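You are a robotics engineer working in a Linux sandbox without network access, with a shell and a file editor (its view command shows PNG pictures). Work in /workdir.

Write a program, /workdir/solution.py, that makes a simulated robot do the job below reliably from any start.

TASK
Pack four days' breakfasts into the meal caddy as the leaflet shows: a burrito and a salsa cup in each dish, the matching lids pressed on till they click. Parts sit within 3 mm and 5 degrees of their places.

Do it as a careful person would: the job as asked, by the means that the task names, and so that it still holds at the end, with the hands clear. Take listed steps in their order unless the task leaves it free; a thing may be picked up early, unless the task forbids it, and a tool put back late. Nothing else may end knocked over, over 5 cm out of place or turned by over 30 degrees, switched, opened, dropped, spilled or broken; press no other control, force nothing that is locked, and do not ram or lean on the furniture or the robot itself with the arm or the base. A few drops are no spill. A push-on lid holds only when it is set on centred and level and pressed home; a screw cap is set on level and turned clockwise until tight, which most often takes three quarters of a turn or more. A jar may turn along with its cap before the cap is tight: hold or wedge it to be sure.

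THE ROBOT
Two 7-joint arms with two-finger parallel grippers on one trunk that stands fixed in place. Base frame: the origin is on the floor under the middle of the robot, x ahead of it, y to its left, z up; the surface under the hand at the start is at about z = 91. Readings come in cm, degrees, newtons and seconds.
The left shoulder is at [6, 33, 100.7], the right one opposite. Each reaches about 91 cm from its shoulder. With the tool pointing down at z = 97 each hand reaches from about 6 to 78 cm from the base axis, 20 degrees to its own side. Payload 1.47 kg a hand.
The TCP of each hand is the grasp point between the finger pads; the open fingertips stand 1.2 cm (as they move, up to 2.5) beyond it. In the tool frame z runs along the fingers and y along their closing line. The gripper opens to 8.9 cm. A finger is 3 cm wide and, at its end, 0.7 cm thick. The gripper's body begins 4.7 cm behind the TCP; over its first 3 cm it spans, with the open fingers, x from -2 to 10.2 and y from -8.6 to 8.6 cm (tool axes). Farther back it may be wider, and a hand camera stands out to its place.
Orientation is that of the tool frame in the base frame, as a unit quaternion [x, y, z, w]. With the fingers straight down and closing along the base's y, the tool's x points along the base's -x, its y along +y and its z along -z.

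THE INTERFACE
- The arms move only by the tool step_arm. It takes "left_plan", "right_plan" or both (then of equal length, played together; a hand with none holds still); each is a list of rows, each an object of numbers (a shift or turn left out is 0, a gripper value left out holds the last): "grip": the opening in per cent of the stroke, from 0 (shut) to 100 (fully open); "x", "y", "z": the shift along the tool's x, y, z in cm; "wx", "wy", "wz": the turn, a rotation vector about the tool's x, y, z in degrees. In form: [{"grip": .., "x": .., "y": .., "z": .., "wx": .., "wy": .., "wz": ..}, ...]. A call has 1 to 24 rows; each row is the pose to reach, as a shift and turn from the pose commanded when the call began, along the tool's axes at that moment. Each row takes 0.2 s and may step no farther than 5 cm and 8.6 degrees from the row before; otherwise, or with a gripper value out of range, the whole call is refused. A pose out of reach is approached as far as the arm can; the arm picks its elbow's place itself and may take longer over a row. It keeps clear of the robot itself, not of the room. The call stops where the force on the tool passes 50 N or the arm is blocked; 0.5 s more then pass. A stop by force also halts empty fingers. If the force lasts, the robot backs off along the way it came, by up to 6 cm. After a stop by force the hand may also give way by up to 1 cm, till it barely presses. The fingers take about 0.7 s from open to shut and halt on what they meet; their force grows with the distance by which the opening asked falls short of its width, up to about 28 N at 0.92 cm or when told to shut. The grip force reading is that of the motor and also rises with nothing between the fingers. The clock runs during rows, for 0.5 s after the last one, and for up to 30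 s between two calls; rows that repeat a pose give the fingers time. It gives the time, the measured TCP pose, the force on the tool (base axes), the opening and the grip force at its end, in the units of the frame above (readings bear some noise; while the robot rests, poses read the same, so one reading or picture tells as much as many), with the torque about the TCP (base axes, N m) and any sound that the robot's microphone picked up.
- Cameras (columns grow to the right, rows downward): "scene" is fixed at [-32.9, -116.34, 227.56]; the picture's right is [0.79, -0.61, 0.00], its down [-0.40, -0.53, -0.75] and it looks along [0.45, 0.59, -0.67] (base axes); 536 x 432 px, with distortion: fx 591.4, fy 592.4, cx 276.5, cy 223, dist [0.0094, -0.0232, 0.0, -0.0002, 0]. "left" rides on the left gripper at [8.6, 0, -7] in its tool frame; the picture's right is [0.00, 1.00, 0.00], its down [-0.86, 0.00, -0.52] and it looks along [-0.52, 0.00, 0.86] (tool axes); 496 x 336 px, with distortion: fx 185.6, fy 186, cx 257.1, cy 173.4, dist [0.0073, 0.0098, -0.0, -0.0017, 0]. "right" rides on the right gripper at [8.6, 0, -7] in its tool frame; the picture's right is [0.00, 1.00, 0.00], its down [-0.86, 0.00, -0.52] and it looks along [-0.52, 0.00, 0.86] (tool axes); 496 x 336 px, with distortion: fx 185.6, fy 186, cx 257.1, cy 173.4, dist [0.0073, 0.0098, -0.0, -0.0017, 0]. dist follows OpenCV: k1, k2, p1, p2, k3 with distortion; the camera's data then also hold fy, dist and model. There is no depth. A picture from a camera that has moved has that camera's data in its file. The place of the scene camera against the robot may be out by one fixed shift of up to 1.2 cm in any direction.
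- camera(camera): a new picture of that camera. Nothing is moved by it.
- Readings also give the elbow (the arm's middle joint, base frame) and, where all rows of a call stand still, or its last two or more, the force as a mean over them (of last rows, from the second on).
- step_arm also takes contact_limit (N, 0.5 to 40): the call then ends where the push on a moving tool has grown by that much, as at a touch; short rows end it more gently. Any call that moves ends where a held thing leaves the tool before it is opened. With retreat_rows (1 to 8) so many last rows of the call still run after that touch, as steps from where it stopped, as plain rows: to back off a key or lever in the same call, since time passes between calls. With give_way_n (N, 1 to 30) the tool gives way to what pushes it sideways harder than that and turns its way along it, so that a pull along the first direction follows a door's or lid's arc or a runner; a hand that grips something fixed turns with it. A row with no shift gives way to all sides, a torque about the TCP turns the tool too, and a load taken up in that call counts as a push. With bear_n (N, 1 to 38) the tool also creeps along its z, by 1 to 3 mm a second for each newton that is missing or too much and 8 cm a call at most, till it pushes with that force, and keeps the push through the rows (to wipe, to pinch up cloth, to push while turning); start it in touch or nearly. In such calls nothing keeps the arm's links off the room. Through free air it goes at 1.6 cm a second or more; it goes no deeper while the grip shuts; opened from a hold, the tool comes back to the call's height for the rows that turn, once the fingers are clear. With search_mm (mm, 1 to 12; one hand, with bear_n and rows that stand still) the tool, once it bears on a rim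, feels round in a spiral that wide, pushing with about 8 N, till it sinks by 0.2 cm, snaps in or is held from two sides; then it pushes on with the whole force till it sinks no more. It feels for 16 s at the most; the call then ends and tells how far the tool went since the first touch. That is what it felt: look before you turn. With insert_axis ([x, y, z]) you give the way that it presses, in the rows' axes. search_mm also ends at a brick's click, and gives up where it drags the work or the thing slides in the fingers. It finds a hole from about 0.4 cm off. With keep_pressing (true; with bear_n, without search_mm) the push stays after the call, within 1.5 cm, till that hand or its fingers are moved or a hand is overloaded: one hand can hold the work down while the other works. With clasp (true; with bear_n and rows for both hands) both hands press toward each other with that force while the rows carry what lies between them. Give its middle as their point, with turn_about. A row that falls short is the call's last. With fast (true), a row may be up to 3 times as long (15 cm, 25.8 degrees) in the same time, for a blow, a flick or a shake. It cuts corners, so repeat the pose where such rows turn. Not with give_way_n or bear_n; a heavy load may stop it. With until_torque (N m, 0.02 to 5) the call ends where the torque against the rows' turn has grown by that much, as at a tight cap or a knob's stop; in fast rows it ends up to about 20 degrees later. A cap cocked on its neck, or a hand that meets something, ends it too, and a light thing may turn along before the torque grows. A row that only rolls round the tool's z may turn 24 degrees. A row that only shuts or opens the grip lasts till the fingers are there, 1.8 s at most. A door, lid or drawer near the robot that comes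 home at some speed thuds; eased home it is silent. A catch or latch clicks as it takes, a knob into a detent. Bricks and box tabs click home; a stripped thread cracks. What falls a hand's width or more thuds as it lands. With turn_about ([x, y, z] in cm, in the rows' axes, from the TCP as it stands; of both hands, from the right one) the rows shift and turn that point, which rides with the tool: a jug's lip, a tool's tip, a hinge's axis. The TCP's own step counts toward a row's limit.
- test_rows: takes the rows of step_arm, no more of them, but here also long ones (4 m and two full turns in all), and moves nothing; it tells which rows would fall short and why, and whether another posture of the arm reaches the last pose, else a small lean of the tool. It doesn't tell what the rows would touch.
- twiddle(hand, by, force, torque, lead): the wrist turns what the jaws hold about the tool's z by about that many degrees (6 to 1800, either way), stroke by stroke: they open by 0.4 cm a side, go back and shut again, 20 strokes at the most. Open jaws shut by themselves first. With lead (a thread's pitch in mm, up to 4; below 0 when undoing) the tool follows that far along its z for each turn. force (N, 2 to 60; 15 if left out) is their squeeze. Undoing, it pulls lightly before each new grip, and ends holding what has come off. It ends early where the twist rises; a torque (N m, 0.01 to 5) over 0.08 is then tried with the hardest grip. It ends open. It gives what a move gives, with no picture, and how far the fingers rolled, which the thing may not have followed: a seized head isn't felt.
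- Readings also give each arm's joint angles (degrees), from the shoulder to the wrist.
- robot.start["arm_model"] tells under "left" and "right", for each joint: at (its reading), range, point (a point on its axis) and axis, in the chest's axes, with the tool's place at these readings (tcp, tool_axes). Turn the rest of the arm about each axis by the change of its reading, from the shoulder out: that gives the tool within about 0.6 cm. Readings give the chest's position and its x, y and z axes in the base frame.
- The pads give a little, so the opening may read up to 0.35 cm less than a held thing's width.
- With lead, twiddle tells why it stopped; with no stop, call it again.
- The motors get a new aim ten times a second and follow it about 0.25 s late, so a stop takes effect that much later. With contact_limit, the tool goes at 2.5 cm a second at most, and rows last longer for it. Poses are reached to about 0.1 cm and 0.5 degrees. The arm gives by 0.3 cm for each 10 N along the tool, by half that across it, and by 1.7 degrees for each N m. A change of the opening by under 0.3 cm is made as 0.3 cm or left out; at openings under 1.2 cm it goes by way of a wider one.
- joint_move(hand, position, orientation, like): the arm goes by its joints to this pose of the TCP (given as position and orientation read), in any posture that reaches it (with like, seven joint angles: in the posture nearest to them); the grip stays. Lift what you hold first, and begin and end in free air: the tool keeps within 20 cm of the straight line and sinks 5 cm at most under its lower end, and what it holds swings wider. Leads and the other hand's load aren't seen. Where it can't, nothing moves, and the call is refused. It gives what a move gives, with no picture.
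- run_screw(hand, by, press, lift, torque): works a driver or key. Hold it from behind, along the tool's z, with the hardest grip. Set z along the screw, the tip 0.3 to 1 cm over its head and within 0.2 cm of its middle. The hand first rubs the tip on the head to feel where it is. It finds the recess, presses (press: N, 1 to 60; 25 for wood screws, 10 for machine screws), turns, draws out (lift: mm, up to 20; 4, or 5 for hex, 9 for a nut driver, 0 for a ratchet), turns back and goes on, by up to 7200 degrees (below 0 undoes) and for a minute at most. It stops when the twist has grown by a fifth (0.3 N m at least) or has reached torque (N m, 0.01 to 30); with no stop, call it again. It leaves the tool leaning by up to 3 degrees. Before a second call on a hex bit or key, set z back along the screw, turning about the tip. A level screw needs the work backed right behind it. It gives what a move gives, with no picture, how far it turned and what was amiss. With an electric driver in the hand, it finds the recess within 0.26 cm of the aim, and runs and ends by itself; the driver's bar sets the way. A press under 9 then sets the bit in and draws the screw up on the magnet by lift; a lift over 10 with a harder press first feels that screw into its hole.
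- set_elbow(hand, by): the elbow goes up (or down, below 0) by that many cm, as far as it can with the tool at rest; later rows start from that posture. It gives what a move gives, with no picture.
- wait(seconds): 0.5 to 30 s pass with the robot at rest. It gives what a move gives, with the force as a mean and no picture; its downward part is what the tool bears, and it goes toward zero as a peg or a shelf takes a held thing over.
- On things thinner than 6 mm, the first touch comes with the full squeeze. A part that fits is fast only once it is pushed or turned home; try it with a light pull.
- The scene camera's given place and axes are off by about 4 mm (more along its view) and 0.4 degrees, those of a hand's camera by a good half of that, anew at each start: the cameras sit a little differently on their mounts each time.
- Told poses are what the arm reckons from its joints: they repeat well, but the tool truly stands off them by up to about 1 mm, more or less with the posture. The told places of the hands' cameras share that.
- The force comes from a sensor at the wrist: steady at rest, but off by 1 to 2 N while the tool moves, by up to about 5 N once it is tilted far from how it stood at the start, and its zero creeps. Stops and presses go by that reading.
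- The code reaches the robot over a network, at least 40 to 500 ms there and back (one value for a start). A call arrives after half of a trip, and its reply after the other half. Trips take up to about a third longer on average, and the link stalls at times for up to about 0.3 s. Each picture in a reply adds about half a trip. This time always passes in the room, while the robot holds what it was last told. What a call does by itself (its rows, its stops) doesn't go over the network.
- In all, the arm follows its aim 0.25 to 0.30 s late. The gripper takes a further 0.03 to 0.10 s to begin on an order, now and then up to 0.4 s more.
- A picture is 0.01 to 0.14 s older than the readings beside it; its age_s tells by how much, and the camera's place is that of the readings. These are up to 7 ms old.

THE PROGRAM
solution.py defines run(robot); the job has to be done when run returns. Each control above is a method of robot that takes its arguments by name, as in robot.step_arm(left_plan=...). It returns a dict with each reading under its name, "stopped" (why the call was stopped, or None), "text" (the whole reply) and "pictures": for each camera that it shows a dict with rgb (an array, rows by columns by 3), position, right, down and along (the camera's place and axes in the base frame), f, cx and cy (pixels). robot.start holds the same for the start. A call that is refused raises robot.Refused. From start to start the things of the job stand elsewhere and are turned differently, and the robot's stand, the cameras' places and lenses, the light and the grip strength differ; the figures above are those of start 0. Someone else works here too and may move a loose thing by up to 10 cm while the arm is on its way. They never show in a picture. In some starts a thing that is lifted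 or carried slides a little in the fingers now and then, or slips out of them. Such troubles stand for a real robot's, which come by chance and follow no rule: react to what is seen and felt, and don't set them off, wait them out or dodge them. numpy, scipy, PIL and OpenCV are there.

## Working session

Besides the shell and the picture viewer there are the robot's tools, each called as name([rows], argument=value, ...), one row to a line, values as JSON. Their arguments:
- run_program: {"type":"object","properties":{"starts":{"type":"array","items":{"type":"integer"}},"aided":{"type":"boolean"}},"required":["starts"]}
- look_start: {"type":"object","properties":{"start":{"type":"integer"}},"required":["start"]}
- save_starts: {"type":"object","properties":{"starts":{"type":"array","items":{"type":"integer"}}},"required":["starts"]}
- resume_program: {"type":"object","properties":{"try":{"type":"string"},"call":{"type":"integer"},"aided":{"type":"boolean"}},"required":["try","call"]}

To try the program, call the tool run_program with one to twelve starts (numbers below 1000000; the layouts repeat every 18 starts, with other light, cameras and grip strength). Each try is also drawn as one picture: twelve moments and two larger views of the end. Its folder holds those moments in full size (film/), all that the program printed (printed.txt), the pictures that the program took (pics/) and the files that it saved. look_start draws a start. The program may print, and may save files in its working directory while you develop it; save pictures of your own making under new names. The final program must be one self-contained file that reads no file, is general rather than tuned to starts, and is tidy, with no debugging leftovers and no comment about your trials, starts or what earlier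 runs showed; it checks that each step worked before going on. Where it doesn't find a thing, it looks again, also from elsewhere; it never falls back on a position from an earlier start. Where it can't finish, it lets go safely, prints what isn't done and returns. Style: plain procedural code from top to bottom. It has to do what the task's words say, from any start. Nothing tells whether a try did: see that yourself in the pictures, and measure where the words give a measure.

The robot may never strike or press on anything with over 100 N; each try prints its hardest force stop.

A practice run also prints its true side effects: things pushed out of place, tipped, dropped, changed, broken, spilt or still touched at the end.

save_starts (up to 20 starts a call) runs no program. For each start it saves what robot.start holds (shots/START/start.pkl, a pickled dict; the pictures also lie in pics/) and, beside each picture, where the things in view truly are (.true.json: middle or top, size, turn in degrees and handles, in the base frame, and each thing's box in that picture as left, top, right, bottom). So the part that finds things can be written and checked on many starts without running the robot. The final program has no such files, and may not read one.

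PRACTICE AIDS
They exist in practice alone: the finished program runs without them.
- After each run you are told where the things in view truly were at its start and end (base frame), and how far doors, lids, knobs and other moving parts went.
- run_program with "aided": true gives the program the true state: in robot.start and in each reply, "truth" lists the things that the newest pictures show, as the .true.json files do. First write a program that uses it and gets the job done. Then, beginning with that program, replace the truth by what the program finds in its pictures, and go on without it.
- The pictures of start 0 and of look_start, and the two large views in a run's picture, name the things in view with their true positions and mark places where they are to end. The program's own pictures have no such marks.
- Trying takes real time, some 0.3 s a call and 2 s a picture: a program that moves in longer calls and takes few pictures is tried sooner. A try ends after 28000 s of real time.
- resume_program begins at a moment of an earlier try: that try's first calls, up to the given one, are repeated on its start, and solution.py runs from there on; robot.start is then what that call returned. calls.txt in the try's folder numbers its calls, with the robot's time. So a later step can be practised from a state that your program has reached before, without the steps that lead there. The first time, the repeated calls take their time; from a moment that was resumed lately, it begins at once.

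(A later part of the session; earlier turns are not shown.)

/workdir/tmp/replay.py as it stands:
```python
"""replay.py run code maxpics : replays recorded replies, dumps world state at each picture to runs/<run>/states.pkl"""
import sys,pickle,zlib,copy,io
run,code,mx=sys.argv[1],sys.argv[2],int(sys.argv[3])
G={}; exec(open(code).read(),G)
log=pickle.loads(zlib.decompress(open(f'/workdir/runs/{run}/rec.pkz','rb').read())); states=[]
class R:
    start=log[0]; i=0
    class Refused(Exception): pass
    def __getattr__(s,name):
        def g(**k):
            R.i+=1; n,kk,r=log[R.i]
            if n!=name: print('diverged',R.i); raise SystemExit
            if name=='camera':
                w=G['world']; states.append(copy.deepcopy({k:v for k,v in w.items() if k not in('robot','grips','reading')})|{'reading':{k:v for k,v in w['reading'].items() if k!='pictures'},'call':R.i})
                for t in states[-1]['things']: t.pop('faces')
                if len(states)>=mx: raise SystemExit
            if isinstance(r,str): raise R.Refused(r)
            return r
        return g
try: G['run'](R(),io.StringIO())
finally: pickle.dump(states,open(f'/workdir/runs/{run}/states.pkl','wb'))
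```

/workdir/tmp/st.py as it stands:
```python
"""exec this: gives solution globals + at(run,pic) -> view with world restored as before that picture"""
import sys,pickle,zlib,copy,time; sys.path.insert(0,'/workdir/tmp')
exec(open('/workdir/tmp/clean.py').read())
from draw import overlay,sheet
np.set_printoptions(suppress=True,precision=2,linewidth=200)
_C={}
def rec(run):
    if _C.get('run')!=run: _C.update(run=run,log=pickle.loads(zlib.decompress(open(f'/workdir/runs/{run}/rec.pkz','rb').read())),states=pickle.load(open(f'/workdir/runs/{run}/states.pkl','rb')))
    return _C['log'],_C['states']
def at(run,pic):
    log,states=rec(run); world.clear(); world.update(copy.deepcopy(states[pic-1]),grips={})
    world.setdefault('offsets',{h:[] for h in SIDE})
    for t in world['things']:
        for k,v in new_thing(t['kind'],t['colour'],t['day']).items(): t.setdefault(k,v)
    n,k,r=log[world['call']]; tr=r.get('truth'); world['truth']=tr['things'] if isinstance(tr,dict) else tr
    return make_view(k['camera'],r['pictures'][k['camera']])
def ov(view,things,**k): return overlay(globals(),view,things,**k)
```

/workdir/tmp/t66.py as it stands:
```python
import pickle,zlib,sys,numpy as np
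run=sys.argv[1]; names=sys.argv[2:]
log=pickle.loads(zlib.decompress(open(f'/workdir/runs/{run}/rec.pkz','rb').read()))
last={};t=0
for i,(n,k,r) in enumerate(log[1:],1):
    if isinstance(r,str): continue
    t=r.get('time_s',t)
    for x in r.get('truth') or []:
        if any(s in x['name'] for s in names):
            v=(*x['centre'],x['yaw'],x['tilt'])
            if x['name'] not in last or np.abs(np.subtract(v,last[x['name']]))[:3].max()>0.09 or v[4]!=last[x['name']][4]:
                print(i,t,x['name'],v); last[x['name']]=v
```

run_program(starts=[54,55,56,57,58,59,61,62,63,65,70,71], aided=true)

```text
start 54: the program ran to its end; ended at 501 s after 338 calls; force stops 0; side effects: none; picture: runs/017_start54/film.png
truly, at the start (base frame, cm): meal caddy middle [43.2, 4.0, 93.2], turned -88.0 degrees; red burrito dish middle [58.7, 44.3, 92.1], turned -89.0 degrees; yellow burrito dish middle [57.8, 29.1, 92.1], turned -95.0 degrees; green burrito dish middle [66.4, 56.6, 92.1], turned 90.0 degrees; blue burrito dish middle [58.0, 37.2, 92.1], turned -90.0 degrees; chilled burrito middle [37.3, 56.6, 93.2], turned 6.0 degrees; chilled burrito middle [37.7, 49.3, 93.2], turned 2.0 degrees; chilled burrito middle [38.2, 42.0, 93.2], turned 5.0 degrees; chilled burrito middle [38.7, 34.7, 93.2], turned 3.0 degrees; red salsa cup middle [33.3, -28.4, 92.7], turned -171.0 degrees; green salsa cup middle [32.9, -36.9, 92.7], turned -164.0 degrees; red salsa cup middle [37.9, -52.3, 92.7], turned 163.0 degrees; green salsa cup middle [39.9, -20.0, 92.7], turned 151.0 degrees; red dome lid middle [49.9, -31.9, 92.7], turned -84.0 degrees; yellow dome lid middle [59.1, -51.2, 92.7], turned -89.0 degrees; green dome lid middle [62.3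, -22.9, 92.7], turned -91.0 degrees
truly, at the end (base frame, cm): meal caddy middle [43.2, 4.0, 93.2], turned -88.0 degrees; red burrito dish middle [43.7, 16.9, 93.3], turned -89.0 degrees; yellow burrito dish middle [44.2, 8.3, 93.3], turned -88.0 degrees; green burrito dish middle [44.4, -0.2, 93.3], turned -89.0 degrees; blue burrito dish middle [44.7, -8.9, 93.3], turned -88.0 degrees; chilled burrito middle [41.8, -0.4, 94.4], turned 2.0 degrees; chilled burrito middle [41.5, 8.2, 94.4], turned 1.0 degrees; chilled burrito middle [41.1, 16.8, 94.4], turned 1.0 degrees; chilled burrito middle [42.1, -8.9, 94.4], turned 1.0 degrees; red salsa cup middle [50.8, -0.1, 94.3], turned -156.0 degrees; green salsa cup middle [51.2, -8.8, 94.3], turned -117.0 degrees; red salsa cup middle [50.2, 17.1, 94.3], turned -120.0 degrees; green salsa cup middle [50.6, 8.5, 94.3], turned -175.0 degrees; red dome lid middle [43.7, 16.9, 95.5], turned -89.0 degrees; yellow dome lid middle [44.2, 8.3, 95.5], turned -88.0 degrees; green dome lid middle [44.4, -0.2, 95.5], turned -89.0 degrees
MON cup: it slipped out of the fingers
All four breakfasts are packed and their lids clicked.

start 55: the program ran to its end; ended at 520 s after 346 calls; force stops 0; side effects: none; picture: runs/017_start55/film.png
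truly, at the start (base frame, cm): meal caddy middle [61.5, -2.3, 93.2], turned -92.0 degrees; red burrito dish middle [71.0, 42.5, 92.1], turned -100.0 degrees; yellow burrito dish middle [71.0, 24.6, 92.1], turned -94.0 degrees; green burrito dish middle [68.1, 55.4, 92.1], turned 121.0 degrees; blue burrito dish middle [67.9, 32.7, 92.1], turned -88.0 degrees; chilled burrito middle [46.2, 51.9, 93.2], turned 9.0 degrees; chilled burrito middle [47.1, 44.6, 93.2], turned 5.0 degrees; chilled burrito middle [48.0, 37.4, 93.2], turned 8.0 degrees; chilled burrito middle [48.9, 30.1, 93.2], turned 6.0 degrees; red salsa cup middle [39.1, -25.5, 92.7], turned 173.0 degrees; green salsa cup middle [43.0, -43.0, 92.7], turned 135.0 degrees; red salsa cup middle [46.8, -32.2, 92.7], turned -32.0 degrees; green salsa cup middle [52.8, -55.8, 92.7], turned -132.0 degrees; red dome lid middle [64.4, -37.0, 92.7], turned -91.0 degrees; yellow dome lid middle [69.8, -54.5, 92.7], turned -85.0 degrees; green dome lid middle [63.3, -26.8, 92.7], turned -87.0 degrees
truly, at the end (base frame, cm): meal caddy middle [61.5, -2.3, 93.2], turned -92.0 degrees; red burrito dish middle [62.8, 10.6, 93.3], turned -91.0 degrees; yellow burrito dish middle [62.7, 2.1, 93.3], turned -92.0 degrees; green burrito dish middle [62.4, -6.6, 93.3], turned -92.0 degrees; blue burrito dish middle [62.2, -15.2, 93.3], turned -92.0 degrees; chilled burrito middle [60.0, 2.1, 94.4], turned -2.0 degrees; chilled burrito middle [60.1, 10.5, 94.4], turned -2.0 degrees; chilled burrito middle [59.7, -6.5, 94.4], turned -2.0 degrees; chilled burrito middle [59.5, -15.1, 94.4], turned -2.0 degrees; red salsa cup middle [69.3, 10.5, 94.3], turned -140.0 degrees; green salsa cup middle [69.1, 1.9, 94.3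], turned 179.0 degrees; red salsa cup middle [68.8, -6.8, 94.3], turned -5.0 degrees; green salsa cup middle [68.7, -15.3, 94.3], turned -88.0 degrees; red dome lid middle [62.8, 10.6, 95.5], turned -91.0 degrees; yellow dome lid middle [62.7, 2.1, 95.5], turned -92.0 degrees; green dome lid middle [62.4, -6.6, 95.6], turned -92.0 degrees
TUE dish: it slipped out of the fingers
All four breakfasts are packed and their lids clicked.

start 56: the program ran to its end; ended at 559 s after 375 calls; force stops 0; side effects: none; picture: runs/017_start56/film.png
truly, at the start (base frame, cm): meal caddy middle [61.2, -7.2, 93.2], turned -80.0 degrees; red burrito dish middle [70.8, 51.7, 92.1], turned -99.0 degrees; yellow burrito dish middle [66.1, 20.3, 92.1], turned -90.0 degrees; green burrito dish middle [76.4, 39.5, 92.1], turned 77.0 degrees; blue burrito dish middle [70.8, 29.3, 92.1], turned -96.0 degrees; chilled burrito middle [45.7, 46.0, 93.2], turned 2.0 degrees; chilled burrito middle [45.8, 38.7, 93.2], turned -2.0 degrees; chilled burrito middle [45.8, 31.4, 93.2], turned 1.0 degrees; chilled burrito middle [45.8, 24.1, 93.2], turned -1.0 degrees; red salsa cup middle [52.6, -34.4, 92.7], turned 23.0 degrees; green salsa cup middle [42.6, -36.2, 92.7], turned -57.0 degrees; red salsa cup middle [51.5, -44.1, 92.7], turned -177.0 degrees; green salsa cup middle [40.3, -55.1, 92.7], turned -32.0 degrees; red dome lid middle [67.2, -41.5, 92.7], turned -93.0 degrees; yellow dome lid middle [57.1, -63.2, 92.7], turned -97.0 degrees; green dome lid middle [68.3, -33.3, 92.7], turned -89.0 degrees
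truly, at the end (base frame, cm): meal caddy middle [61.2, -7.2, 93.2], turned -80.0 degrees; red burrito dish middle [60.0, 5.6, 93.3], turned -80.0 degrees; yellow burrito dish middle [61.5, -2.8, 93.3], turned -80.0 degrees; green burrito dish middle [63.0, -11.2, 93.3], turned -80.0 degrees; blue burrito dish middle [64.6, -19.7, 93.3], turned -80.0 degrees; chilled burrito middle [57.3, 5.1, 94.4], turned 10.0 degrees; chilled burrito middle [59.0, -3.3, 94.4], turned 10.0 degrees; chilled burrito middle [62.0, -20.2, 94.4], turned 10.0 degrees; chilled burrito middle [60.4, -11.7, 94.4], turned 11.0 degrees; red salsa cup middle [69.4, -10.0, 94.3], turned 50.0 degrees; green salsa cup middle [70.9, -18.6, 94.3], turned -48.0 degrees; red salsa cup middle [66.3, 6.8, 94.3], turned -122.0 degrees; green salsa cup middle [67.8, -1.7, 94.3], turned 24.0 degrees; red dome lid middle [60.0, 5.6, 95.5], turned -80.0 degrees; yellow dome lid middle [61.5, -2.8, 95.5], turned -80.0 degrees; green dome lid middle [63.0, -11.2, 95.5], turned -80.0 degrees
All four breakfasts are packed and their lids clicked.

start 57: the program ran to its end; ended at 542 s after 329 calls; force stops 0; side effects: none; picture: runs/017_start57/film.png
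truly, at the start (base frame, cm): meal caddy middle [47.4, -7.4, 93.2], turned -84.0 degrees; red burrito dish middle [66.2, 38.6, 92.1], turned 86.0 degrees; yellow burrito dish middle [62.1, 19.3, 92.1], turned -94.0 degrees; green burrito dish middle [57.1, 50.1, 92.1], turned 78.0 degrees; blue burrito dish middle [56.1, 29.1, 92.1], turned -86.0 degrees; chilled burrito middle [37.6, 42.1, 93.2], turned 0.0 degrees; chilled burrito middle [37.3, 34.8, 93.2], turned -4.0 degrees; chilled burrito middle [37.0, 27.5, 93.2], turned -1.0 degrees; chilled burrito middle [36.7, 20.2, 93.2], turned -3.0 degrees; red salsa cup middle [38.0, -32.8, 92.7], turned -43.0 degrees; green salsa cup middle [36.9, -47.5, 92.7], turned -94.0 degrees; red salsa cup middle [29.2, -8.8, 92.7], turned 97.0 degrees; green salsa cup middle [37.4, -55.5, 92.7], turned -35.0 degrees; red dome lid middle [56.3, -41.2, 92.7], turned -87.0 degrees; yellow dome lid middle [57.3, -63.5, 92.7], turned 96.0 degrees; green dome lid middle [57.5, -32.5, 92.7], turned -90.0 degrees
truly, at the end (base frame, cm): meal caddy middle [47.4, -7.4, 93.2], turned -84.0 degrees; red burrito dish middle [47.0, 5.6, 93.3], turned -84.0 degrees; yellow burrito dish middle [48.1, -3.0, 93.3], turned -84.0 degrees; green burrito dish middle [48.9, -11.5, 93.3], turned -84.0 degrees; blue burrito dish middle [49.8, -20.1, 93.3], turned -84.0 degrees; chilled burrito middle [44.3, 5.4, 94.4], turned 7.0 degrees; chilled burrito middle [46.3, -11.8, 94.4], turned 5.0 degrees; chilled burrito middle [45.4, -3.3, 94.4], turned 5.0 degrees; chilled burrito middle [47.1, -20.4, 94.4], turned 6.0 degrees; red salsa cup middle [55.4, -10.7, 94.3], turned -20.0 degrees; green salsa cup middle [54.5, -2.2, 94.3], turned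 -28.0 degrees; red salsa cup middle [53.5, 6.3, 94.3], turned 135.0 degrees; green salsa cup middle [56.3, -19.4, 94.3], turned 18.0 degrees; red dome lid middle [47.0, 5.6, 95.5], turned -84.0 degrees; yellow dome lid middle [48.1, -3.0, 95.5], turned -84.0 degrees; green dome lid middle [48.9, -11.5, 95.5], turned -84.0 degrees
All four breakfasts are packed and their lids clicked.

start 58: the program ran to its end; ended at 621 s after 339 calls; force stops 0; side effects: none; picture: runs/017_start58/film.png
truly, at the start (base frame, cm): meal caddy middle [54.5, 9.7, 93.2], turned -175.0 degrees; red burrito dish middle [67.2, 50.3, 92.1], turned -88.0 degrees; yellow burrito dish middle [65.3, 29.6, 92.1], turned -98.0 degrees; green burrito dish middle [66.1, 64.0, 92.1], turned 60.0 degrees; blue burrito dish middle [67.7, 40.9, 92.1], turned -94.0 degrees; chilled burrito middle [46.8, 54.8, 93.2], turned 0.0 degrees; chilled burrito middle [46.6, 47.5, 93.2], turned -4.0 degrees; chilled burrito middle [46.4, 40.2, 93.2], turned -1.0 degrees; chilled burrito middle [46.2, 32.9, 93.2], turned -3.0 degrees; red salsa cup middle [49.7, -22.1, 92.7], turned 177.0 degrees; green salsa cup middle [45.6, -29.0, 92.7], turned -56.0 degrees; red salsa cup middle [45.9, -51.2, 92.7], turned -104.0 degrees; green salsa cup middle [53.5, -31.0, 92.7], turned -80.0 degrees; red dome lid middle [73.4, -26.3, 92.7], turned -95.0 degrees; yellow dome lid middle [61.5, -45.5, 92.7], turned -103.0 degrees; green dome lid middle [64.5, -15.7, 92.7], turned -88.0 degrees
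truly, at the end (base frame, cm): meal caddy middle [54.5, 9.7, 93.2], turned -175.0 degrees; red burrito dish middle [67.5, 9.9, 93.3], turned -175.0 degrees; yellow burrito dish middle [59.0, 9.0, 93.3], turned -175.0 degrees; green burrito dish middle [50.4, 8.5, 93.3], turned -175.0 degrees; blue burrito dish middle [41.8, 7.5, 93.3], turned -175.0 degrees; chilled burrito middle [41.7, 10.1, 94.4], turned -85.0 degrees; chilled burrito middle [58.8, 11.7, 94.4], turned -85.0 degrees; chilled burrito middle [50.2, 11.0, 94.4], turned -84.0 degrees; chilled burrito middle [67.3, 12.6, 94.4], turned -84.0 degrees; red salsa cup middle [51.1, 2.1, 94.3], turned -130.0 degrees; green salsa cup middle [59.6, 2.7, 94.3], turned -4.0 degrees; red salsa cup middle [68.0, 3.5, 94.3], turned -52.0 degrees; green salsa cup middle [42.4, 1.1, 94.3], turned -29.0 degrees; red dome lid middle [67.5, 9.9, 95.5], turned -175.0 degrees; yellow dome lid middle [59.0, 9.0, 95.5], turned -175.0 degrees; green dome lid middle [50.4, 8.5, 95.5], turned -175.0 degrees
All four breakfasts are packed and their lids clicked.

start 59: the program ran to its end; ended at 568 s after 372 calls; force stops 0; side effects: none; picture: runs/017_start59/film.png
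truly, at the start (base frame, cm): meal caddy middle [60.8, -7.8, 93.2], turned -87.0 degrees; red burrito dish middle [69.7, 37.6, 92.1], turned -88.0 degrees; yellow burrito dish middle [68.0, 18.5, 92.1], turned -90.0 degrees; green burrito dish middle [73.1, 52.2, 92.1], turned 43.0 degrees; blue burrito dish middle [70.9, 26.3, 92.1], turned -92.0 degrees; chilled burrito middle [49.1, 43.0, 93.2], turned -1.0 degrees; chilled burrito middle [48.7, 35.7, 93.2], turned -5.0 degrees; chilled burrito middle [48.3, 28.4, 93.2], turned -2.0 degrees; chilled burrito middle [47.9, 21.2, 93.2], turned -4.0 degrees; red salsa cup middle [48.1, -32.8, 92.7], turned -72.0 degrees; green salsa cup middle [48.2, -41.2, 92.7], turned -145.0 degrees; red salsa cup middle [49.5, -59.9, 92.7], turned -158.0 degrees; green salsa cup middle [41.6, -59.1, 92.7], turned -3.0 degrees; red dome lid middle [77.3, -42.1, 92.7], turned -96.0 degrees; yellow dome lid middle [73.2, -59.6, 92.7], turned -92.0 degrees; green dome lid middle [70.8, -32.9, 92.7], turned -90.0 degrees
truly, at the end (base frame, cm): meal caddy middle [60.8, -7.8, 93.2], turned -87.0 degrees; red burrito dish middle [61.1, 5.1, 93.3], turned -87.0 degrees; yellow burrito dish middle [61.6, -3.4, 93.3], turned -87.0 degrees; green burrito dish middle [62.1, -12.1, 93.3], turned -87.0 degrees; blue burrito dish middle [62.6, -20.7, 93.3], turned -87.0 degrees; chilled burrito middle [59.6, -12.3, 94.4], turned 4.0 degrees; chilled burrito middle [58.3, 5.0, 94.4], turned 3.0 degrees; chilled burrito middle [58.8, -3.7, 94.4], turned 5.0 degrees; chilled burrito middle [59.9, -20.9, 94.4], turned 4.0 degrees; red salsa cup middle [67.5, 5.5, 94.3], turned -38.0 degrees; green salsa cup middle [68.0, -3.1, 94.3],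 turned -97.0 degrees; red salsa cup middle [68.5, -11.7, 94.3], turned -111.0 degrees; green salsa cup middle [69.0, -20.2, 94.3], turned 46.0 degrees; red dome lid middle [61.1, 5.1, 95.6], turned -86.0 degrees; yellow dome lid middle [61.6, -3.4, 95.5], turned -87.0 degrees; green dome lid middle [62.1, -12.1, 95.5], turned -87.0 degrees
TUE dish: it slipped out of the fingers
All four breakfasts are packed and their lids clicked.

start 61: the program ran to its end; ended at 572 s after 353 calls; force stops 0; side effects: none; picture: runs/017_start61/film.png
truly, at the start (base frame, cm): meal caddy middle [54.2, -1.5, 93.2], turned -100.0 degrees; red burrito dish middle [68.1, 41.5, 92.1], turned -93.0 degrees; yellow burrito dish middle [69.4, 24.7, 92.1], turned -88.0 degrees; green burrito dish middle [72.1, 52.2, 92.1], turned 103.0 degrees; blue burrito dish middle [68.0, 32.2, 92.1], turned -90.0 degrees; chilled burrito middle [49.3, 50.7, 93.2], turned 0.0 degrees; chilled burrito middle [49.1, 43.5, 93.2], turned -4.0 degrees; chilled burrito middle [48.9, 36.2, 93.2], turned -1.0 degrees; chilled burrito middle [48.7, 28.9, 93.2], turned -3.0 degrees; red salsa cup middle [49.5, -27.2, 92.7], turned -33.0 degrees; green salsa cup middle [48.5, -57.0, 92.7], turned -168.0 degrees; red salsa cup middle [52.5, -38.0, 92.7], turned 63.0 degrees; green salsa cup middle [43.7, -44.5, 92.7], turned -99.0 degrees; red dome lid middle [70.6, -37.7, 92.7], turned -87.0 degrees; yellow dome lid middle [77.8, -56.7, 92.7], turned -91.0 degrees; green dome lid middle [65.8, -28.9, 92.7], turned -85.0 degrees
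truly, at the end (base frame, cm): meal caddy middle [54.2, -1.5, 93.2], turned -100.0 degrees; red burrito dish middle [57.5, 11.1, 93.3], turned -100.0 degrees; yellow burrito dish middle [56.0, 2.6, 93.3], turned -100.0 degrees; green burrito dish middle [54.5, -5.8, 93.3], turned -100.0 degrees; blue burrito dish middle [53.0, -14.4, 93.3], turned -100.0 degrees; chilled burrito middle [53.2, 3.0, 94.4], turned -10.0 degrees; chilled burrito middle [51.8, -5.4, 94.4], turned -10.0 degrees; chilled burrito middle [54.9, 11.5, 94.4], turned -9.0 degrees; chilled burrito middle [50.3, -14.0, 94.4], turned -9.0 degrees; red salsa cup middle [60.9, -7.0, 94.3], turned -29.0 degrees; green salsa cup middle [59.4, -15.5, 94.3], turned -120.0 degrees; red salsa cup middle [63.9, 9.8, 94.3], turned 98.0 degrees; green salsa cup middle [62.4, 1.4, 94.3], turned -45.0 degrees; red dome lid middle [57.5, 11.1, 95.5], turned -100.0 degrees; yellow dome lid middle [56.0, 2.6, 95.5], turned -100.0 degrees; green dome lid middle [54.5, -5.8, 95.5], turned -100.0 degrees
All four breakfasts are packed and their lids clicked.

start 62: the program ran to its end; ended at 701 s after 443 calls; force stops 0; side effects: none; picture: runs/017_start62/film.png
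truly, at the start (base frame, cm): meal caddy middle [46.5, 7.0, 93.2], turned -90.0 degrees; red burrito dish middle [60.0, 50.1, 92.1], turned -95.0 degrees; yellow burrito dish middle [63.4, 24.8, 92.1], turned 3.0 degrees; green burrito dish middle [63.8, 65.9, 92.1], turned 2.0 degrees; blue burrito dish middle [59.8, 40.4, 92.1], turned -95.0 degrees; chilled burrito middle [38.6, 54.8, 93.2], turned -3.0 degrees; chilled burrito middle [38.0, 47.5, 93.2], turned -7.0 degrees; chilled burrito middle [37.4, 40.2, 93.2], turned -4.0 degrees; chilled burrito middle [37.0, 33.1, 93.2], turned -7.0 degrees; red salsa cup middle [38.9, -43.3, 92.7], turned -156.0 degrees; green salsa cup middle [37.9, -19.9, 92.7], turned -87.0 degrees; red salsa cup middle [32.7, -35.1, 92.7], turned 50.0 degrees; green salsa cup middle [33.9, -27.0, 92.7], turned 81.0 degrees; red dome lid middle [56.3, -26.9, 92.7], turned -88.0 degrees; yellow dome lid middle [65.6, -43.7, 92.7], turned -90.0 degrees; green dome lid middle [68.9, -17.4, 92.7], turned 95.0 degrees
truly, at the end (base frame, cm): meal caddy middle [46.5, 7.0, 93.2], turned -90.0 degrees; red burrito dish middle [47.5, 19.9, 93.3], turned -90.0 degrees; yellow burrito dish middle [47.6, 11.4, 93.3], turned -90.0 degrees; green burrito dish middle [47.6, 2.6, 93.3], turned -90.0 degrees; blue burrito dish middle [47.7, -5.8, 93.3], turned -90.0 degrees; chilled burrito middle [45.0, -5.8, 94.4], turned 0.0 degrees; chilled burrito middle [44.9, 20.0, 94.4], turned 0.0 degrees; chilled burrito middle [44.8, 11.4, 94.4], turned 0.0 degrees; chilled burrito middle [44.9, 2.6, 94.4], turned 0.0 degrees; red salsa cup middle [54.0, 2.7, 94.3], turned -93.0 degrees; green salsa cup middle [54.1, 11.3, 94.3], turned -58.0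 degrees; red salsa cup middle [54.0, 20.0, 94.3], turned 97.0 degrees; green salsa cup middle [54.1, -5.7, 94.3], turned 97.0 degrees; red dome lid middle [47.5, 19.9, 95.5], turned -90.0 degrees; yellow dome lid middle [47.6, 11.4, 95.5], turned -90.0 degrees; green dome lid middle [47.6, 2.6, 95.5], turned -90.0 degrees
THU cup: something is in its way
All four breakfasts are packed and their lids clicked.

start 63: the program ran to its end; ended at 756 s after 525 calls; force stops 0; side effects: none; picture: runs/017_start63/film.png
truly, at the start (base frame, cm): meal caddy middle [57.6, 7.6, 93.2], turned -92.0 degrees; red burrito dish middle [68.4, 51.2, 92.1], turned -96.0 degrees; yellow burrito dish middle [70.8, 34.5, 92.1], turned -85.0 degrees; green burrito dish middle [61.5, 68.2, 92.1], turned -74.0 degrees; blue burrito dish middle [68.0, 42.2, 92.1], turned -90.0 degrees; chilled burrito middle [48.7, 55.7, 93.2], turned 2.0 degrees; chilled burrito middle [48.7, 48.4, 93.2], turned -2.0 degrees; chilled burrito middle [48.6, 41.1, 93.2], turned 1.0 degrees; chilled burrito middle [48.6, 33.8, 93.2], turned -1.0 degrees; red salsa cup middle [41.4, 5.4, 92.7], turned 176.0 degrees; green salsa cup middle [51.5, -26.0, 92.7], turned -16.0 degrees; red salsa cup middle [40.6, -26.2, 92.7], turned 30.0 degrees; green salsa cup middle [51.4, -46.1, 92.7], turned -31.0 degrees; red dome lid middle [70.4, -27.0, 92.7], turned -94.0 degrees; yellow dome lid middle [70.6, -44.4, 92.7], turned 96.0 degrees; green dome lid middle [66.9, -18.0, 92.7], turned 94.0 degrees
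truly, at the end (base frame, cm): meal caddy middle [57.6, 7.6, 93.2], turned -92.0 degrees; red burrito dish middle [59.0, 20.4, 93.3], turned -91.0 degrees; yellow burrito dish middle [58.7, 11.9, 93.3], turned -92.0 degrees; green burrito dish middle [58.4, 3.2, 93.3], turned -91.0 degrees; blue burrito dish middle [58.3, -5.4, 93.3], turned -92.0 degrees; chilled burrito middle [44.1, 7.5, 93.9], turned 6.0 degrees; chilled burrito middle [55.9, 12.3, 94.4], turned -2.0 degrees; chilled burrito middle [56.3, 20.5, 94.4], turned 0.0 degrees; chilled burrito middle [55.7, -5.3, 94.4], turned -2.0 degrees; red salsa cup middle [65.5, 20.2, 94.3], turned 147.0 degrees; green salsa cup middle [64.9, -5.5, 94.3], turned -3.0 degrees; red salsa cup middle [64.9, 2.8, 94.3], turned 64.0 degrees; green salsa cup middle [65.1, 12.0, 94.3], turned 29.0 degrees; red dome lid middle [59.0, 20.4, 95.5], turned -91.0 degrees; yellow dome lid middle [58.7, 11.9, 95.5], turned -92.0 degrees; green dome lid middle [66.9, -18.0, 92.7], turned 94.0 degrees
WED burrito: it slipped out of the fingers
WED burrito: the fingers met something on the way down
WED burrito: the fingers met something on the way down
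WED burrito: the fingers met something on the way down
WED burrito: the fingers met something on the way down
MON cup: the fingers met something on the way down
TUE lid: something is in its way
Not done: WED burrito, WED lid

start 65: the program ran to its end; ended at 609 s after 402 calls; force stops 0; side effects: none; picture: runs/017_start65/film.png
truly, at the start (base frame, cm): meal caddy middle [56.3, 2.5, 93.2], turned -98.0 degrees; red burrito dish middle [76.6, 45.8, 92.1], turned 81.0 degrees; yellow burrito dish middle [63.5, 28.8, 92.1], turned -89.0 degrees; green burrito dish middle [71.7, 64.0, 92.1], turned -148.0 degrees; blue burrito dish middle [63.0, 36.8, 92.1], turned -89.0 degrees; chilled burrito middle [44.1, 57.7, 93.2], turned 0.0 degrees; chilled burrito middle [43.9, 50.4, 93.2], turned -4.0 degrees; chilled burrito middle [43.6, 43.1, 93.2], turned -1.0 degrees; chilled burrito middle [43.4, 35.8, 93.2], turned -3.0 degrees; red salsa cup middle [42.1, -24.1, 92.7], turned 133.0 degrees; green salsa cup middle [46.7, -33.3, 92.7], turned -56.0 degrees; red salsa cup middle [37.0, -42.6, 92.7], turned 67.0 degrees; green salsa cup middle [38.5, -32.5, 92.7], turned -109.0 degrees; red dome lid middle [74.7, -31.9, 92.7], turned -91.0 degrees; yellow dome lid middle [70.9, -52.4, 92.7], turned 80.0 degrees; green dome lid middle [61.4, -23.5, 92.7], turned -88.0 degrees
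truly, at the end (base frame, cm): meal caddy middle [56.3, 2.5, 93.2], turned -98.0 degrees; red burrito dish middle [58.9, 15.1, 93.3], turned -97.0 degrees; yellow burrito dish middle [57.9, 6.5, 93.3], turned -97.0 degrees; green burrito dish middle [56.7, -1.9, 93.3], turned -97.0 degrees; blue burrito dish middle [55.6, -10.5, 93.3], turned -97.0 degrees; chilled burrito middle [53.2, -10.1, 94.4], turned -10.0 degrees; chilled burrito middle [54.0, -1.6, 94.4], turned -7.0 degrees; chilled burrito middle [55.2, 6.9, 94.4], turned -8.0 degrees; chilled burrito middle [56.3, 15.4, 94.4], turned -9.0 degrees; red salsa cup middle [40.9, -19.5, 92.7], turned 148.0 degrees; green salsa cup middle [64.3, 5.7, 94.3], turned -18.0 degrees; red salsa cup middle [63.1, -2.7, 94.3], turned 105.0 degrees; green salsa cup middle [62.0, -11.3, 94.3], turned -85.0 degrees; red dome lid middle [74.7, -31.9, 92.7], turned -91.0 degrees; yellow dome lid middle [57.9, 6.5, 95.5], turned -97.0 degrees; green dome lid middle [56.7, -1.9, 95.5], turned -97.0 degrees
MON cup: it slipped out of the fingers
MON cup: the fingers didn't close on it
MON cup: the fingers didn't close on it
MON cup: the fingers didn't close on it
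MON cup: the fingers didn't close on it
MON cup: the fingers didn't close on it
Not done: MON cup, MON lid

start 70: the program ran to its end; ended at 529 s after 355 calls; force stops 0; side effects: none; picture: runs/017_start70/film.png
truly, at the start (base frame, cm): meal caddy middle [54.1, -2.5, 93.2], turned -93.0 degrees; red burrito dish middle [66.1, 43.4, 92.1], turned -109.0 degrees; yellow burrito dish middle [66.4, 24.3, 92.1], turned 95.0 degrees; green burrito dish middle [60.8, 32.8, 92.1], turned -90.0 degrees; blue burrito dish middle [72.7, 58.2, 92.1], turned -60.0 degrees; chilled burrito middle [41.1, 49.5, 93.2], turned 5.0 degrees; chilled burrito middle [41.5, 42.2, 93.2], turned 1.0 degrees; chilled burrito middle [41.9, 34.9, 93.2], turned 4.0 degrees; chilled burrito middle [42.3, 27.6, 93.2], turned 2.0 degrees; red salsa cup middle [37.9, 0.5, 92.7], turned -90.0 degrees; green salsa cup middle [43.6, -50.8, 92.7], turned -156.0 degrees; red salsa cup middle [48.8, -36.5, 92.7], turned 87.0 degrees; green salsa cup middle [39.9, -58.4, 92.7], turned -129.0 degrees; red dome lid middle [64.4, -36.7, 92.7], turned -95.0 degrees; yellow dome lid middle [64.1, -57.4, 92.7], turned -68.0 degrees; green dome lid middle [62.5, -27.5, 92.7], turned -90.0 degrees
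truly, at the end (base frame, cm): meal caddy middle [54.1, -2.5, 93.2], turned -93.0 degrees; red burrito dish middle [55.8, 10.3, 93.3], turned -94.0 degrees; yellow burrito dish middle [55.4, 1.7, 93.3], turned -93.0 degrees; green burrito dish middle [54.8, -6.8, 93.3], turned -94.0 degrees; blue burrito dish middle [54.5, -15.4, 93.3], turned -93.0 degrees; chilled burrito middle [52.2, -6.7, 94.4], turned -3.0 degrees; chilled burrito middle [52.8, 1.9, 94.4], turned -3.0 degrees; chilled burrito middle [53.1, 10.4, 94.4], turned -3.0 degrees; chilled burrito middle [51.9, -15.2, 94.4], turned -4.0 degrees; red salsa cup middle [61.3, -7.3, 94.3], turned -110.0 degrees; green salsa cup middle [62.0, 1.5, 94.3], turned -98.0 degrees; red salsa cup middle [62.2, 9.8, 94.3], turned 107.0 degrees; green salsa cup middle [60.9, -15.7, 94.3], turned -86.0 degrees; red dome lid middle [55.8, 10.3, 95.5], turned -94.0 degrees; yellow dome lid middle [55.4, 1.7, 95.5], turned -93.0 degrees; green dome lid middle [54.8, -6.8, 95.5], turned -94.0 degrees
WED burrito: it slipped out of the fingers
All four breakfasts are packed and their lids clicked.

start 71: the program ran to its end; ended at 492 s after 359 calls; force stops 0; side effects: none; picture: runs/017_start71/film.png
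truly, at the start (base frame, cm): meal caddy middle [50.1, -2.4, 93.2], turned -89.0 degrees; red burrito dish middle [72.6, 44.4, 92.1], turned -80.0 degrees; yellow burrito dish middle [64.5, 24.6, 92.1], turned -89.0 degrees; green burrito dish middle [71.8, 56.2, 92.1], turned -109.0 degrees; blue burrito dish middle [67.7, 32.7, 92.1], turned -93.0 degrees; chilled burrito middle [42.8, 46.5, 93.2], turned 6.0 degrees; chilled burrito middle [43.3, 39.2, 93.2], turned 2.0 degrees; chilled burrito middle [43.8, 31.9, 93.2], turned 5.0 degrees; chilled burrito middle [44.3, 24.6, 93.2], turned 3.0 degrees; red salsa cup middle [46.0, -29.6, 92.7], turned -103.0 degrees; green salsa cup middle [45.3, -38.3, 92.7], turned 46.0 degrees; red salsa cup middle [46.0, -50.1, 92.7], turned -147.0 degrees; green salsa cup middle [40.1, -58.7, 92.7], turned -17.0 degrees; red dome lid middle [70.5, -37.2, 92.7], turned -83.0 degrees; yellow dome lid middle [54.4, -59.0, 92.7], turned -95.0 degrees; green dome lid middle [59.9, -26.6, 92.7], turned -91.0 degrees
truly, at the end (base frame, cm): meal caddy middle [50.1, -2.4, 93.2], turned -89.0 degrees; red burrito dish middle [50.9, 10.5, 93.3], turned -89.0 degrees; yellow burrito dish middle [51.0, 1.9, 93.3], turned -89.0 degrees; green burrito dish middle [51.3, -6.6, 93.3], turned -89.0 degrees; blue burrito dish middle [51.4, -15.3, 93.3], turned -89.0 degrees; chilled burrito middle [48.4, 1.8, 94.4], turned 1.0 degrees; chilled burrito middle [48.3, 10.4, 94.4], turned 0.0 degrees; chilled burrito middle [48.7, -15.3, 94.4], turned 1.0 degrees; chilled burrito middle [48.6, -6.6, 94.4], turned 1.0 degrees; red salsa cup middle [57.3, 10.7, 94.3], turned -58.0 degrees; green salsa cup middle [57.5, 2.1, 94.3], turned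 78.0 degrees; red salsa cup middle [57.7, -6.5, 94.3], turned -100.0 degrees; green salsa cup middle [57.9, -15.1, 94.3], turned 35.0 degrees; red dome lid middle [50.9, 10.5, 95.5], turned -89.0 degrees; yellow dome lid middle [51.0, 1.9, 95.6], turned -89.0 degrees; green dome lid middle [51.3, -6.6, 95.5], turned -89.0 degrees
MON burrito: it slipped out of the fingers
All four breakfasts are packed and their lids clicked.
```

```bash
cd /workdir; python3 tmp/score.py runs/017* | cut -c1-190; (for r in 017_start63 017_start65 017_start62; do python3 tmp/replay.py $r runs/$r/solution.py 999 > /dev/null 2>&1; done &) 
```

```text
017_start54 t 500.5  dis 1,2,1,1/1 bur 1,1,2,1/1 cup 1,1,1,1/0 lid 0,0,0/0 | plans 17 relay 0 caught 2 slid 3 lost 0 nopress 0 unreach 0
      324.0 TROUBLE MON cup: it slipped out of the fingers
017_start55 t 520.4  dis 2,1,1,2/1 bur 2,1,1,1/1 cup 0,1,1,1/0 lid 0,0,0/0 | plans 18 relay 1 caught 1 slid 1 lost 0 nopress 0 unreach 0
       42.4 TROUBLE TUE dish: it slipped out of the fingers
017_start56 t 558.5  dis 1,1,1,2/0 bur 1,1,0,0/1 cup 1,1,1,1/0 lid 0,0,0/0 | plans 18 relay 2 caught 5 slid 3 lost 0 nopress 0 unreach 0
017_start57 t 542.4  dis 1,2,1,1/0 bur 1,1,0,1/1 cup 1,1,1,1/0 lid 0,0,0/0 | plans 16 relay 0 caught 0 slid 0 lost 0 nopress 0 unreach 1
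017_start58 t 621.3  dis 1,2,2,1/0 bur 1,1,1,1/1 cup 1,2,1,1/0 lid 0,0,0/0 | plans 17 relay 1 caught 0 slid 0 lost 2 nopress 0 unreach 1
017_start59 t 567.9  dis 0,1,1,1/0 bur 2,2,2,1/2 cup 1,1,1,2/0 lid 0,0,0/1 | plans 19 relay 1 caught 1 slid 3 lost 0 nopress 0 unreach 0
       62.3 TROUBLE TUE dish: it slipped out of the fingers
017_start61 t 571.4  dis 1,1,1,1/0 bur 1,2,1,1/1 cup 2,1,1,0/0 lid 0,0,0/0 | plans 17 relay 1 caught 4 slid 4 lost 0 nopress 0 unreach 8
017_start62 t 700.5  dis 0,1,1,2/0 bur 1,2,1,1/0 cup 1,1,1,1/0 lid 0,0,0/0 | plans 19 relay 0 caught 14 slid 5 lost 1 nopress 0 unreach 0
      448.7 TROUBLE THU cup: something is in its way
017_start63 t 755.9  MISSING-green-burrito MISSING-green-lid dis 1,1,1,2/1 bur 1,3,0/1 cup 1,3,3,2/0 lid 0,0/0 | plans 24 relay 5 caught 19 slid 4 lost 1 nopress 0 unreach 0
      229.0 TROUBLE WED burrito: it slipped out of the fingers
      261.6 TROUBLE WED burrito: the fingers met something on the way down
      278.2 TROUBLE WED burrito: the fingers met something on the way down
      312.5 TROUBLE WED burrito: the fingers met something on the way down
      329.4 TROUBLE WED burrito: the fingers met something on the way down
      343.1 TROUBLE MON cup: the fingers met something on the way down
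      614.0 TROUBLE TUE lid: something is in its way
      755.9 TROUBLE Not done: WED burrito, WED lid
017_start65 t 608.5  MISSING-red-cup MISSING-red-lid dis 2,1,0,1/1 bur 0,1,1,2/3 cup 0,0,0/0 lid 0,0/0 | plans 23 relay 2 caught 0 slid 2 lost 0 nopress 0 unreach 0
      279.4 TROUBLE MON cup: it slipped out of the fingers
      318.7 TROUBLE MON cup: the fingers didn't close on it
      342.1 TROUBLE MON cup: the fingers didn't close on it
      390.8 TROUBLE MON cup: the fingers didn't close on it
      414.3 TROUBLE MON cup: the fingers didn't close on it
      462.2 TROUBLE MON cup: the fingers didn't close on it
      608.5 TROUBLE Not done: MON cup, MON lid
017_start70 t 528.5  dis 0,1,1,1/1 bur 1,1,1,1/1 cup 1,2,1,1/0 lid 0,0,0/0 | plans 18 relay 1 caught 1 slid 2 lost 0 nopress 0 unreach 1
      202.9 TROUBLE WED burrito: it slipped out of the fingers
017_start71 t 492.4  dis 0,0,1,1/0 bur 1,1,1,1/1 cup 1,1,1,1/0 lid 0,0,0/0 | plans 20 relay 1 caught 2 slid 2 lost 0 nopress 0 unreach 0
      141.5 TROUBLE MON burrito: it slipped out of the fingers
```

```bash
cd /workdir && T=$(grep -m1 "slipped" runs/017_start65/out.txt | awk '{print int($1)}'); tmp/lg 017_start65 $((T-12)) $((T+45)) "DOUBT" | head -40; python3 tmp/t66.py 017_start65 "red salsa" | awk -v t=$T '$2>t-6 && $2<t+100' | grep "(4[0-9]" | uniq -f2 | head
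```

```text
 267.6 PLAN MON cup try 1 left cost .5 take (42.14 -24.30 4.76 y-90.6 t10.0) put (65.01 14.47 6.36 y157.9 t10.0) 
 271.9 pic 49 call 191
 271.9 follow MON cup [-.01 -.07 .01] .95 e [.02 .13 .05] dyaw .0 tilt 0
 276.2 gap 4.13 -> 4.31 4.7 N
 276.2 pic 50 call 194
 276.2 fingers [0 .03 -.01 .51 -.01] .96 .96
 279.4 TROUBLE MON cup: it slipped out of the fingers
 280.4 gap 4.97 -> 4.99 .1 N
 289.1 pic 51 call 202
 289.1 find MON cup False (51.49 -2.39 6.61 y-129.8 t0.3) .00 .32 .21 .13 .02 .03 s0.00 
 290.6 pic 52 call 204
 290.6 find MON cup False (51.49 -2.39 6.61 y-129.8 t0.3) .00 .50 .47 .13 .16 .10 s0.00 
 290.6 FALLEN MON cup True (41.55 -15.44 4.29 y-8.6 t85.4) .44 .56 .45 .34 .47 .55 e [.66 2.32 2.73] dyaw .0 tilt 180
 290.6 PLAN MON cup try 3 right cost 8.4 take (41.59 -20.42 4.12 y-89.5 t55.6) put (64.80 14.02 6.55 y-142.1 t39.0) 
 296.2 pic 53 call 207
 296.2 find MON cup False (41.55 -15.44 4.29 y171.4 t85.4) .38 .34 .15 .18 .24 .00 s0.00 e [.66 2.32 2.73] dyaw .0 tilt 180
 296.2 follow THU dish [-.43 .25 -.75] .66 e [.33 .42 0 ] dyaw -.9 tilt 0
 300.4 pic 54 call 209
 300.4 find MON cup False (41.55 -15.44 4.29 y171.4 t85.4) .00 .73 .18 .00 .00 s0.00 e [.66 2.32 2.73] dyaw .0 tilt 180
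 301.6 pic 55 call 211
 301.6 find MON cup False (41.55 -15.44 4.29 y171.4 t85.4) .05 .47 .28 .14 .26 .07 s0.00 e [.66 2.32 2.73] dyaw .0 tilt 180
 301.6 FALLEN MON cup True (41.25 -19.26 -.15 y-1.3 t7.0) .36 .48 .20 .05 .27 .29 e [.14 .31 -.11] dyaw .0 tilt 180
 307.9 PLAN MON cup try 5 left cost .8 take (40.72 -19.09 4.35 y-91.1 t7.0) put (65.25 14.37 6.14 y157.9 t0.0) 
 312.6 pic 56 call 216
 312.6 follow MON cup [. 0 .] .44 e [.14 .31 -.11] dyaw .0 tilt 180
 312.6 follow THU dish [.46 -.32 -.35] .92 e [-.05 0 . ] dyaw -1.3 tilt 0
 317.3 gap 4.13 -> 4.07 .2 N
 318.7 gap 3.98 -> 4.00 .1 N
 318.7 TROUBLE MON cup: the fingers didn't close on it
 319.6 gap 4.90 -> 4.88 .0 N
192 275.0 red salsa cup (42.1, -24.1, 92.7, 133.0, 0)
193 276.2 red salsa cup (42.3, -24.0, 92.7, 133.0, 0)
195 277.5 red salsa cup (42.1, -24.0, 97.4, 133.0, 1)
196 279.4 red salsa cup (40.9, -19.5, 92.7, 148.0, 180)
```

```bash
cd /workdir && cat tmp/drops.py; python3 tmp/drops.py runs/010* runs/012* runs/017* 2>&1 | cut -c1-200
```

```text
"""drops.py runs... : truth after each drop; crops -> tmp/a.png"""
import re
exec(open('/workdir/tmp/st.py').read())
ims=[]
for run in sys.argv[1:]:
    run=run.split('/')[-1]
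    log=pickle.loads(zlib.decompress(open(f'/workdir/runs/{run}/rec.pkz','rb').read())); L=open(f'/workdir/runs/{run}/out.txt').read().split('\n')
    for i,l in enumerate(L):
        m=re.search(r'TROUBLE (\w+) (\w+): (test drop|it slipped)',l)
        if not m: continue
        p=[re.search(r'pic (\d+) call (\d+)',q) for q in L[i:] if ' pic ' in q]
        if not p: continue
        n,k,r=log[int(p[0][2])]; v=r['pictures'][k['camera']]; tr=r.get('truth') or []
        c=[x for x in tr if x['name'].endswith(m[2]) and (m[2] in('cup','burrito') or x['name'].startswith(COLOURS[DAYS.index(m[1])]))]
        x=min(c,key=lambda x:norm(np.array(x['centre'][:2])-v['position'][:2])) if c else None
        f=[q for q in L[i:] if ('find %s %s True'%(m[1],m[2]) in q or 'FALLEN %s %s True'%(m[1],m[2]) in q)]
        print(run[-2:],l.split()[0],m[1],m[2],'pic',p[0][1],x and (x['centre'],x['yaw'],x['tilt']),'|',re.search(r'\(.*?\)',f[0])[0] if f else None)
        if x is None or x['tilt']>8 or not f: ims.append(cv2.putText(v['rgb'][30:290,130:380].copy(),run[-2:]+' '+m[1]+' '+m[2],(2,14),0,.5,(255,0,255),2))
if ims: sheet(ims,5)
20 444.1 MON lid pic 80 ([66.4, -34.8, 92.7], -97.0, 0) | (66.29 -34.80 0.00 y-96.8 t0.0)
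29 135.1 WED dish pic 24 ([67.2, 45.5, 92.1], -118.0, 0) | (67.11 45.54 -0.00 y-118.1 t0.0)
46 568.8 THU lid pic 89 None | (58.46 -39.92 -0.00 y-68.7 t0.0)
50 228.4 THU burrito pic 42 ([54.7, -10.1, 94.4], -5.0, 0) | (54.51 -10.10 1.60 y-95.4 t0.0)
54 324.0 MON cup pic 57 ([51.1, -8.8, 94.3], -117.0, 0) | (39.69 -22.06 0.00 y0.5 t0.0)
55 42.4 TUE dish pic 9 ([50.6, 7.7, 93.8], -92.0, 11) | (50.74 7.70 1.69 y-92.5 t10.7)
59 62.3 TUE dish pic 13 ([64.7, 7.6, 95.5], -85.0, 0) | (64.54 7.54 3.39 y-85.0 t0.6)
63 229.0 WED burrito pic 42 ([55.9, 12.0, 94.4], -1.0, 0) | (56.47 7.78 2.40 y-91.4 t1.6)
65 279.4 MON cup pic 51 ([62.0, -11.3, 94.3], -85.0, 0) | (41.55 -15.44 4.29 y-8.6 t85.4)
70 202.9 WED burrito pic 35 ([41.1, 49.8, 93.2], 7.0, 0) | (41.04 49.81 0.40 y-83.3 t0.0)
71 141.5 MON burrito pic 28 ([43.2, 39.5, 93.2], 6.0, 0) | (43.15 39.48 0.40 y-84.2 t0.0)
```

```bash
cd /workdir && tmp/lg 017_start63 222 300 "DOUBT\|pic\|gap" | head -30; python3 tmp/t66.py 017_start63 "red salsa" "chilled" | awk '$2>222 && $2<400' | grep "(4[0-9].., [0-9]\." | awk '!s[$5$6$7$8$9$10]++' | head -20
```

```text
 224.2 fingers [0 -.03 .02 1.12 .62] .85 .83
 229.0 TROUBLE WED burrito: it slipped out of the fingers
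 236.9 find WED burrito False (56.44 10.55 6.74 y-91.2 t0.1) .28 .31 .30 .46 .10 .21 s0.00 
 238.2 find WED burrito False (56.44 10.55 6.74 y-91.2 t0.1) .37 .28 .44 .00 .33 .02 s0.00 
 238.2 FALLEN WED burrito True (56.47 7.78 2.40 y-91.4 t1.6) .24 .34 .53 .75 .93 .93 e [.02 -.02 -.1 ] dyaw .6 tilt 56
 238.2 follow caddy [-.07 -.1 -.12] .73 e [-.05 -.14 .05] dyaw .1 tilt 0
 238.2 follow TUE burrito [-.57 0 -.14] .53 e [.02 .23 0 ] dyaw -.8 tilt 0
 238.2 WAYOUT WED burrito (56.47 7.78 2.40 y-91.4 t1.6) [-8. .2 0 ]
 252.0 SLIDE WED burrito True
 253.2 find WED burrito False (48.47 7.98 2.40 y-91.4 t1.6) .10 .52 .07 .32 .39 .49 s0.00 e [-2.78 .18 .2 ] dyaw .6 tilt 67
 254.5 find WED burrito False (48.47 7.98 2.40 y-91.4 t1.6) .07 .56 .49 .19 .12 .02 s0.00 e [-2.78 .18 .2 ] dyaw .6 tilt 67
 254.5 FALLEN WED burrito True (51.38 7.65 1.93 y-91.2 t5.4) .30 .28 .71 .71 .86 .87 e [.01 -.14 -.28] dyaw .8 tilt 67
 254.5 PLAN WED burrito try 5 left cost 44.6 take (51.05 7.66 6.48 y178.8 t30.4) put (41.31 -3.61 4.56 y90.0 t25.0) RELAY
 258.8 follow WED burrito [-.14 -.15 -.71] .75 e [-.12 0 -.2 ] dyaw .0 tilt 67
 258.8 follow THU burrito [-.33 .34 1.81] .68 e [-.09 -.23 0 ] dyaw .6 tilt 0
 261.6 TROUBLE WED burrito: the fingers met something on the way down
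 269.5 find WED burrito False (51.22 7.80 2.01 y-92.0 t4.5) .63 .58 .19 .43 .39 .81 s0.00 e [-.12 0 -.2 ] dyaw .0 tilt 67
 270.8 find WED burrito False (51.22 7.80 2.01 y-92.0 t4.5) .63 .63 .34 .52 .40 .07 s0.00 e [-.12 0 -.2 ] dyaw .0 tilt 67
 270.8 FALLEN WED burrito True (51.34 7.64 1.87 y-92.3 t4.1) .24 .24 .84 .83 .52 .49 e [.01 -.15 -.33] dyaw -.3 tilt 67
 270.8 PLAN WED burrito try 7 left cost 64.9 take (51.29 7.64 6.38 y177.7 t22.1) put (41.31 -3.79 4.50 y90.0 t18.0) RELAY
 275.1 follow WED burrito [-.09 -.11 -.17] .63 e [-.09 -.06 -.35] dyaw -.4 tilt 67
 278.2 TROUBLE WED burrito: the fingers met something on the way down
 286.3 find WED burrito True (51.24 7.67 1.20 y-93.7 t0.0) .73 .64 .19 .46 .45 .08 s0.00 e [.04 -.13 -1. ] dyaw -1.7 tilt 67
 286.3 WAYOUT WED burrito (51.24 7.67 1.20 y-93.7 t0.0) [-4.99 .32 0 ]
 296.4 SLIDE WED burrito True
 297.6 find WED burrito False (46.25 7.99 1.20 y-93.7 t0.0) .49 .52 .36 .51 .13 .66 s0.00 e [-2.35 .09 -.9 ] dyaw -1.7 tilt 68
 298.9 find WED burrito True (48.88 7.62 1.20 y-96.8 t0.0) .00 .47 .28 .03 .00 .60 s0.00 e [.28 -.28 -.9 ] dyaw -4.8 tilt 68
156 222.6 red salsa cup (41.4, 5.4, 92.7, 176.0, 0)
201 294.6 chilled burrito (48.6, 7.9, 94.9, -2.0, 68)
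212 312.5 chilled burrito (48.6, 7.8, 94.9, 0.0, 69)
213 313.5 chilled burrito (48.6, 7.8, 94.9, 0.0, 68)
222 329.4 chilled burrito (48.6, 7.9, 94.9, -2.0, 86)
232 343.1 chilled burrito (48.6, 7.8, 95.2, -3.0, 90)
233 344.1 chilled burrito (48.5, 7.9, 95.2, -7.0, 91)
234 345.1 chilled burrito (48.0, 7.9, 95.0, -3.0, 91)
234 345.1 red salsa cup (41.3, 5.3, 92.7, 177.0, 0)
245 361.2 red salsa cup (41.2, 5.3, 97.6, 176.0, 0)
```

```bash
cd /workdir && grep " pic " runs/017_start63/out.txt | awk '$1>228 && $1<345' | awk '{printf "%s:%s ", $1, $3}'; ls runs/017_start63/pics | head -3; cat tmp/draw.py | sed -n 1,40p
```

```text
236.9:42 238.2:43 253.2:44 254.5:45 258.8:46 269.5:47 270.8:48 275.1:49 286.3:50 297.6:51 298.9:52 308.9:53 322.8:54 326.1:55 337.5:56 339.9:57 000_left.json
000_left.png
000_right.json
import numpy as np, cv2
def overlay(G,view,things,zoom=3,reach=.15,crop=None):
    """G: solution globals"""
    im=cv2.resize(view['rgb'],None,fx=zoom,fy=zoom,interpolation=cv2.INTER_CUBIC); rec=[]; fe=G['find_edges']
    def spy(v,spots,normals,colour,radius):
        m,r=fe(v,spots,normals,colour,radius); rec.append((spots,normals,m)); return m,r
    G['find_edges']=spy
    for t in things: G['observe_thing'](t,t['pose'],[view],reach)
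    G['find_edges']=fe
    for sp,n,m in rec:
        for s,nn,mm in zip(sp,n,m):
            p=lambda q:tuple(np.int32((q+.5)*zoom))
            if np.isnan(mm): cv2.circle(im,p(s),1,(0,0,0),-1)
            elif abs(mm)<1: cv2.circle(im,p(s+nn*mm),1,(0,255,255),-1)
            else: cv2.line(im,p(s),p(s+nn*mm),(255,0,255),1)
    if crop and rec:
        c=np.vstack([r[0] for r in rec]); c=(c.min(0)+c.max(0))/2*zoom; im=cv2.getRectSubPix(im,crop,tuple(map(float,c)))
    elif crop: im=np.zeros((crop[1],crop[0],3),np.uint8)
    return im
def sheet(ims,n,name='/workdir/tmp/a.png'):
    ims=list(ims)+[np.zeros_like(ims[0])]*(-len(ims)%n)
    cv2.imwrite(name,np.vstack([np.hstack(ims[i:i+n]) for i in range(0,len(ims),n)])[...,::-1])
```

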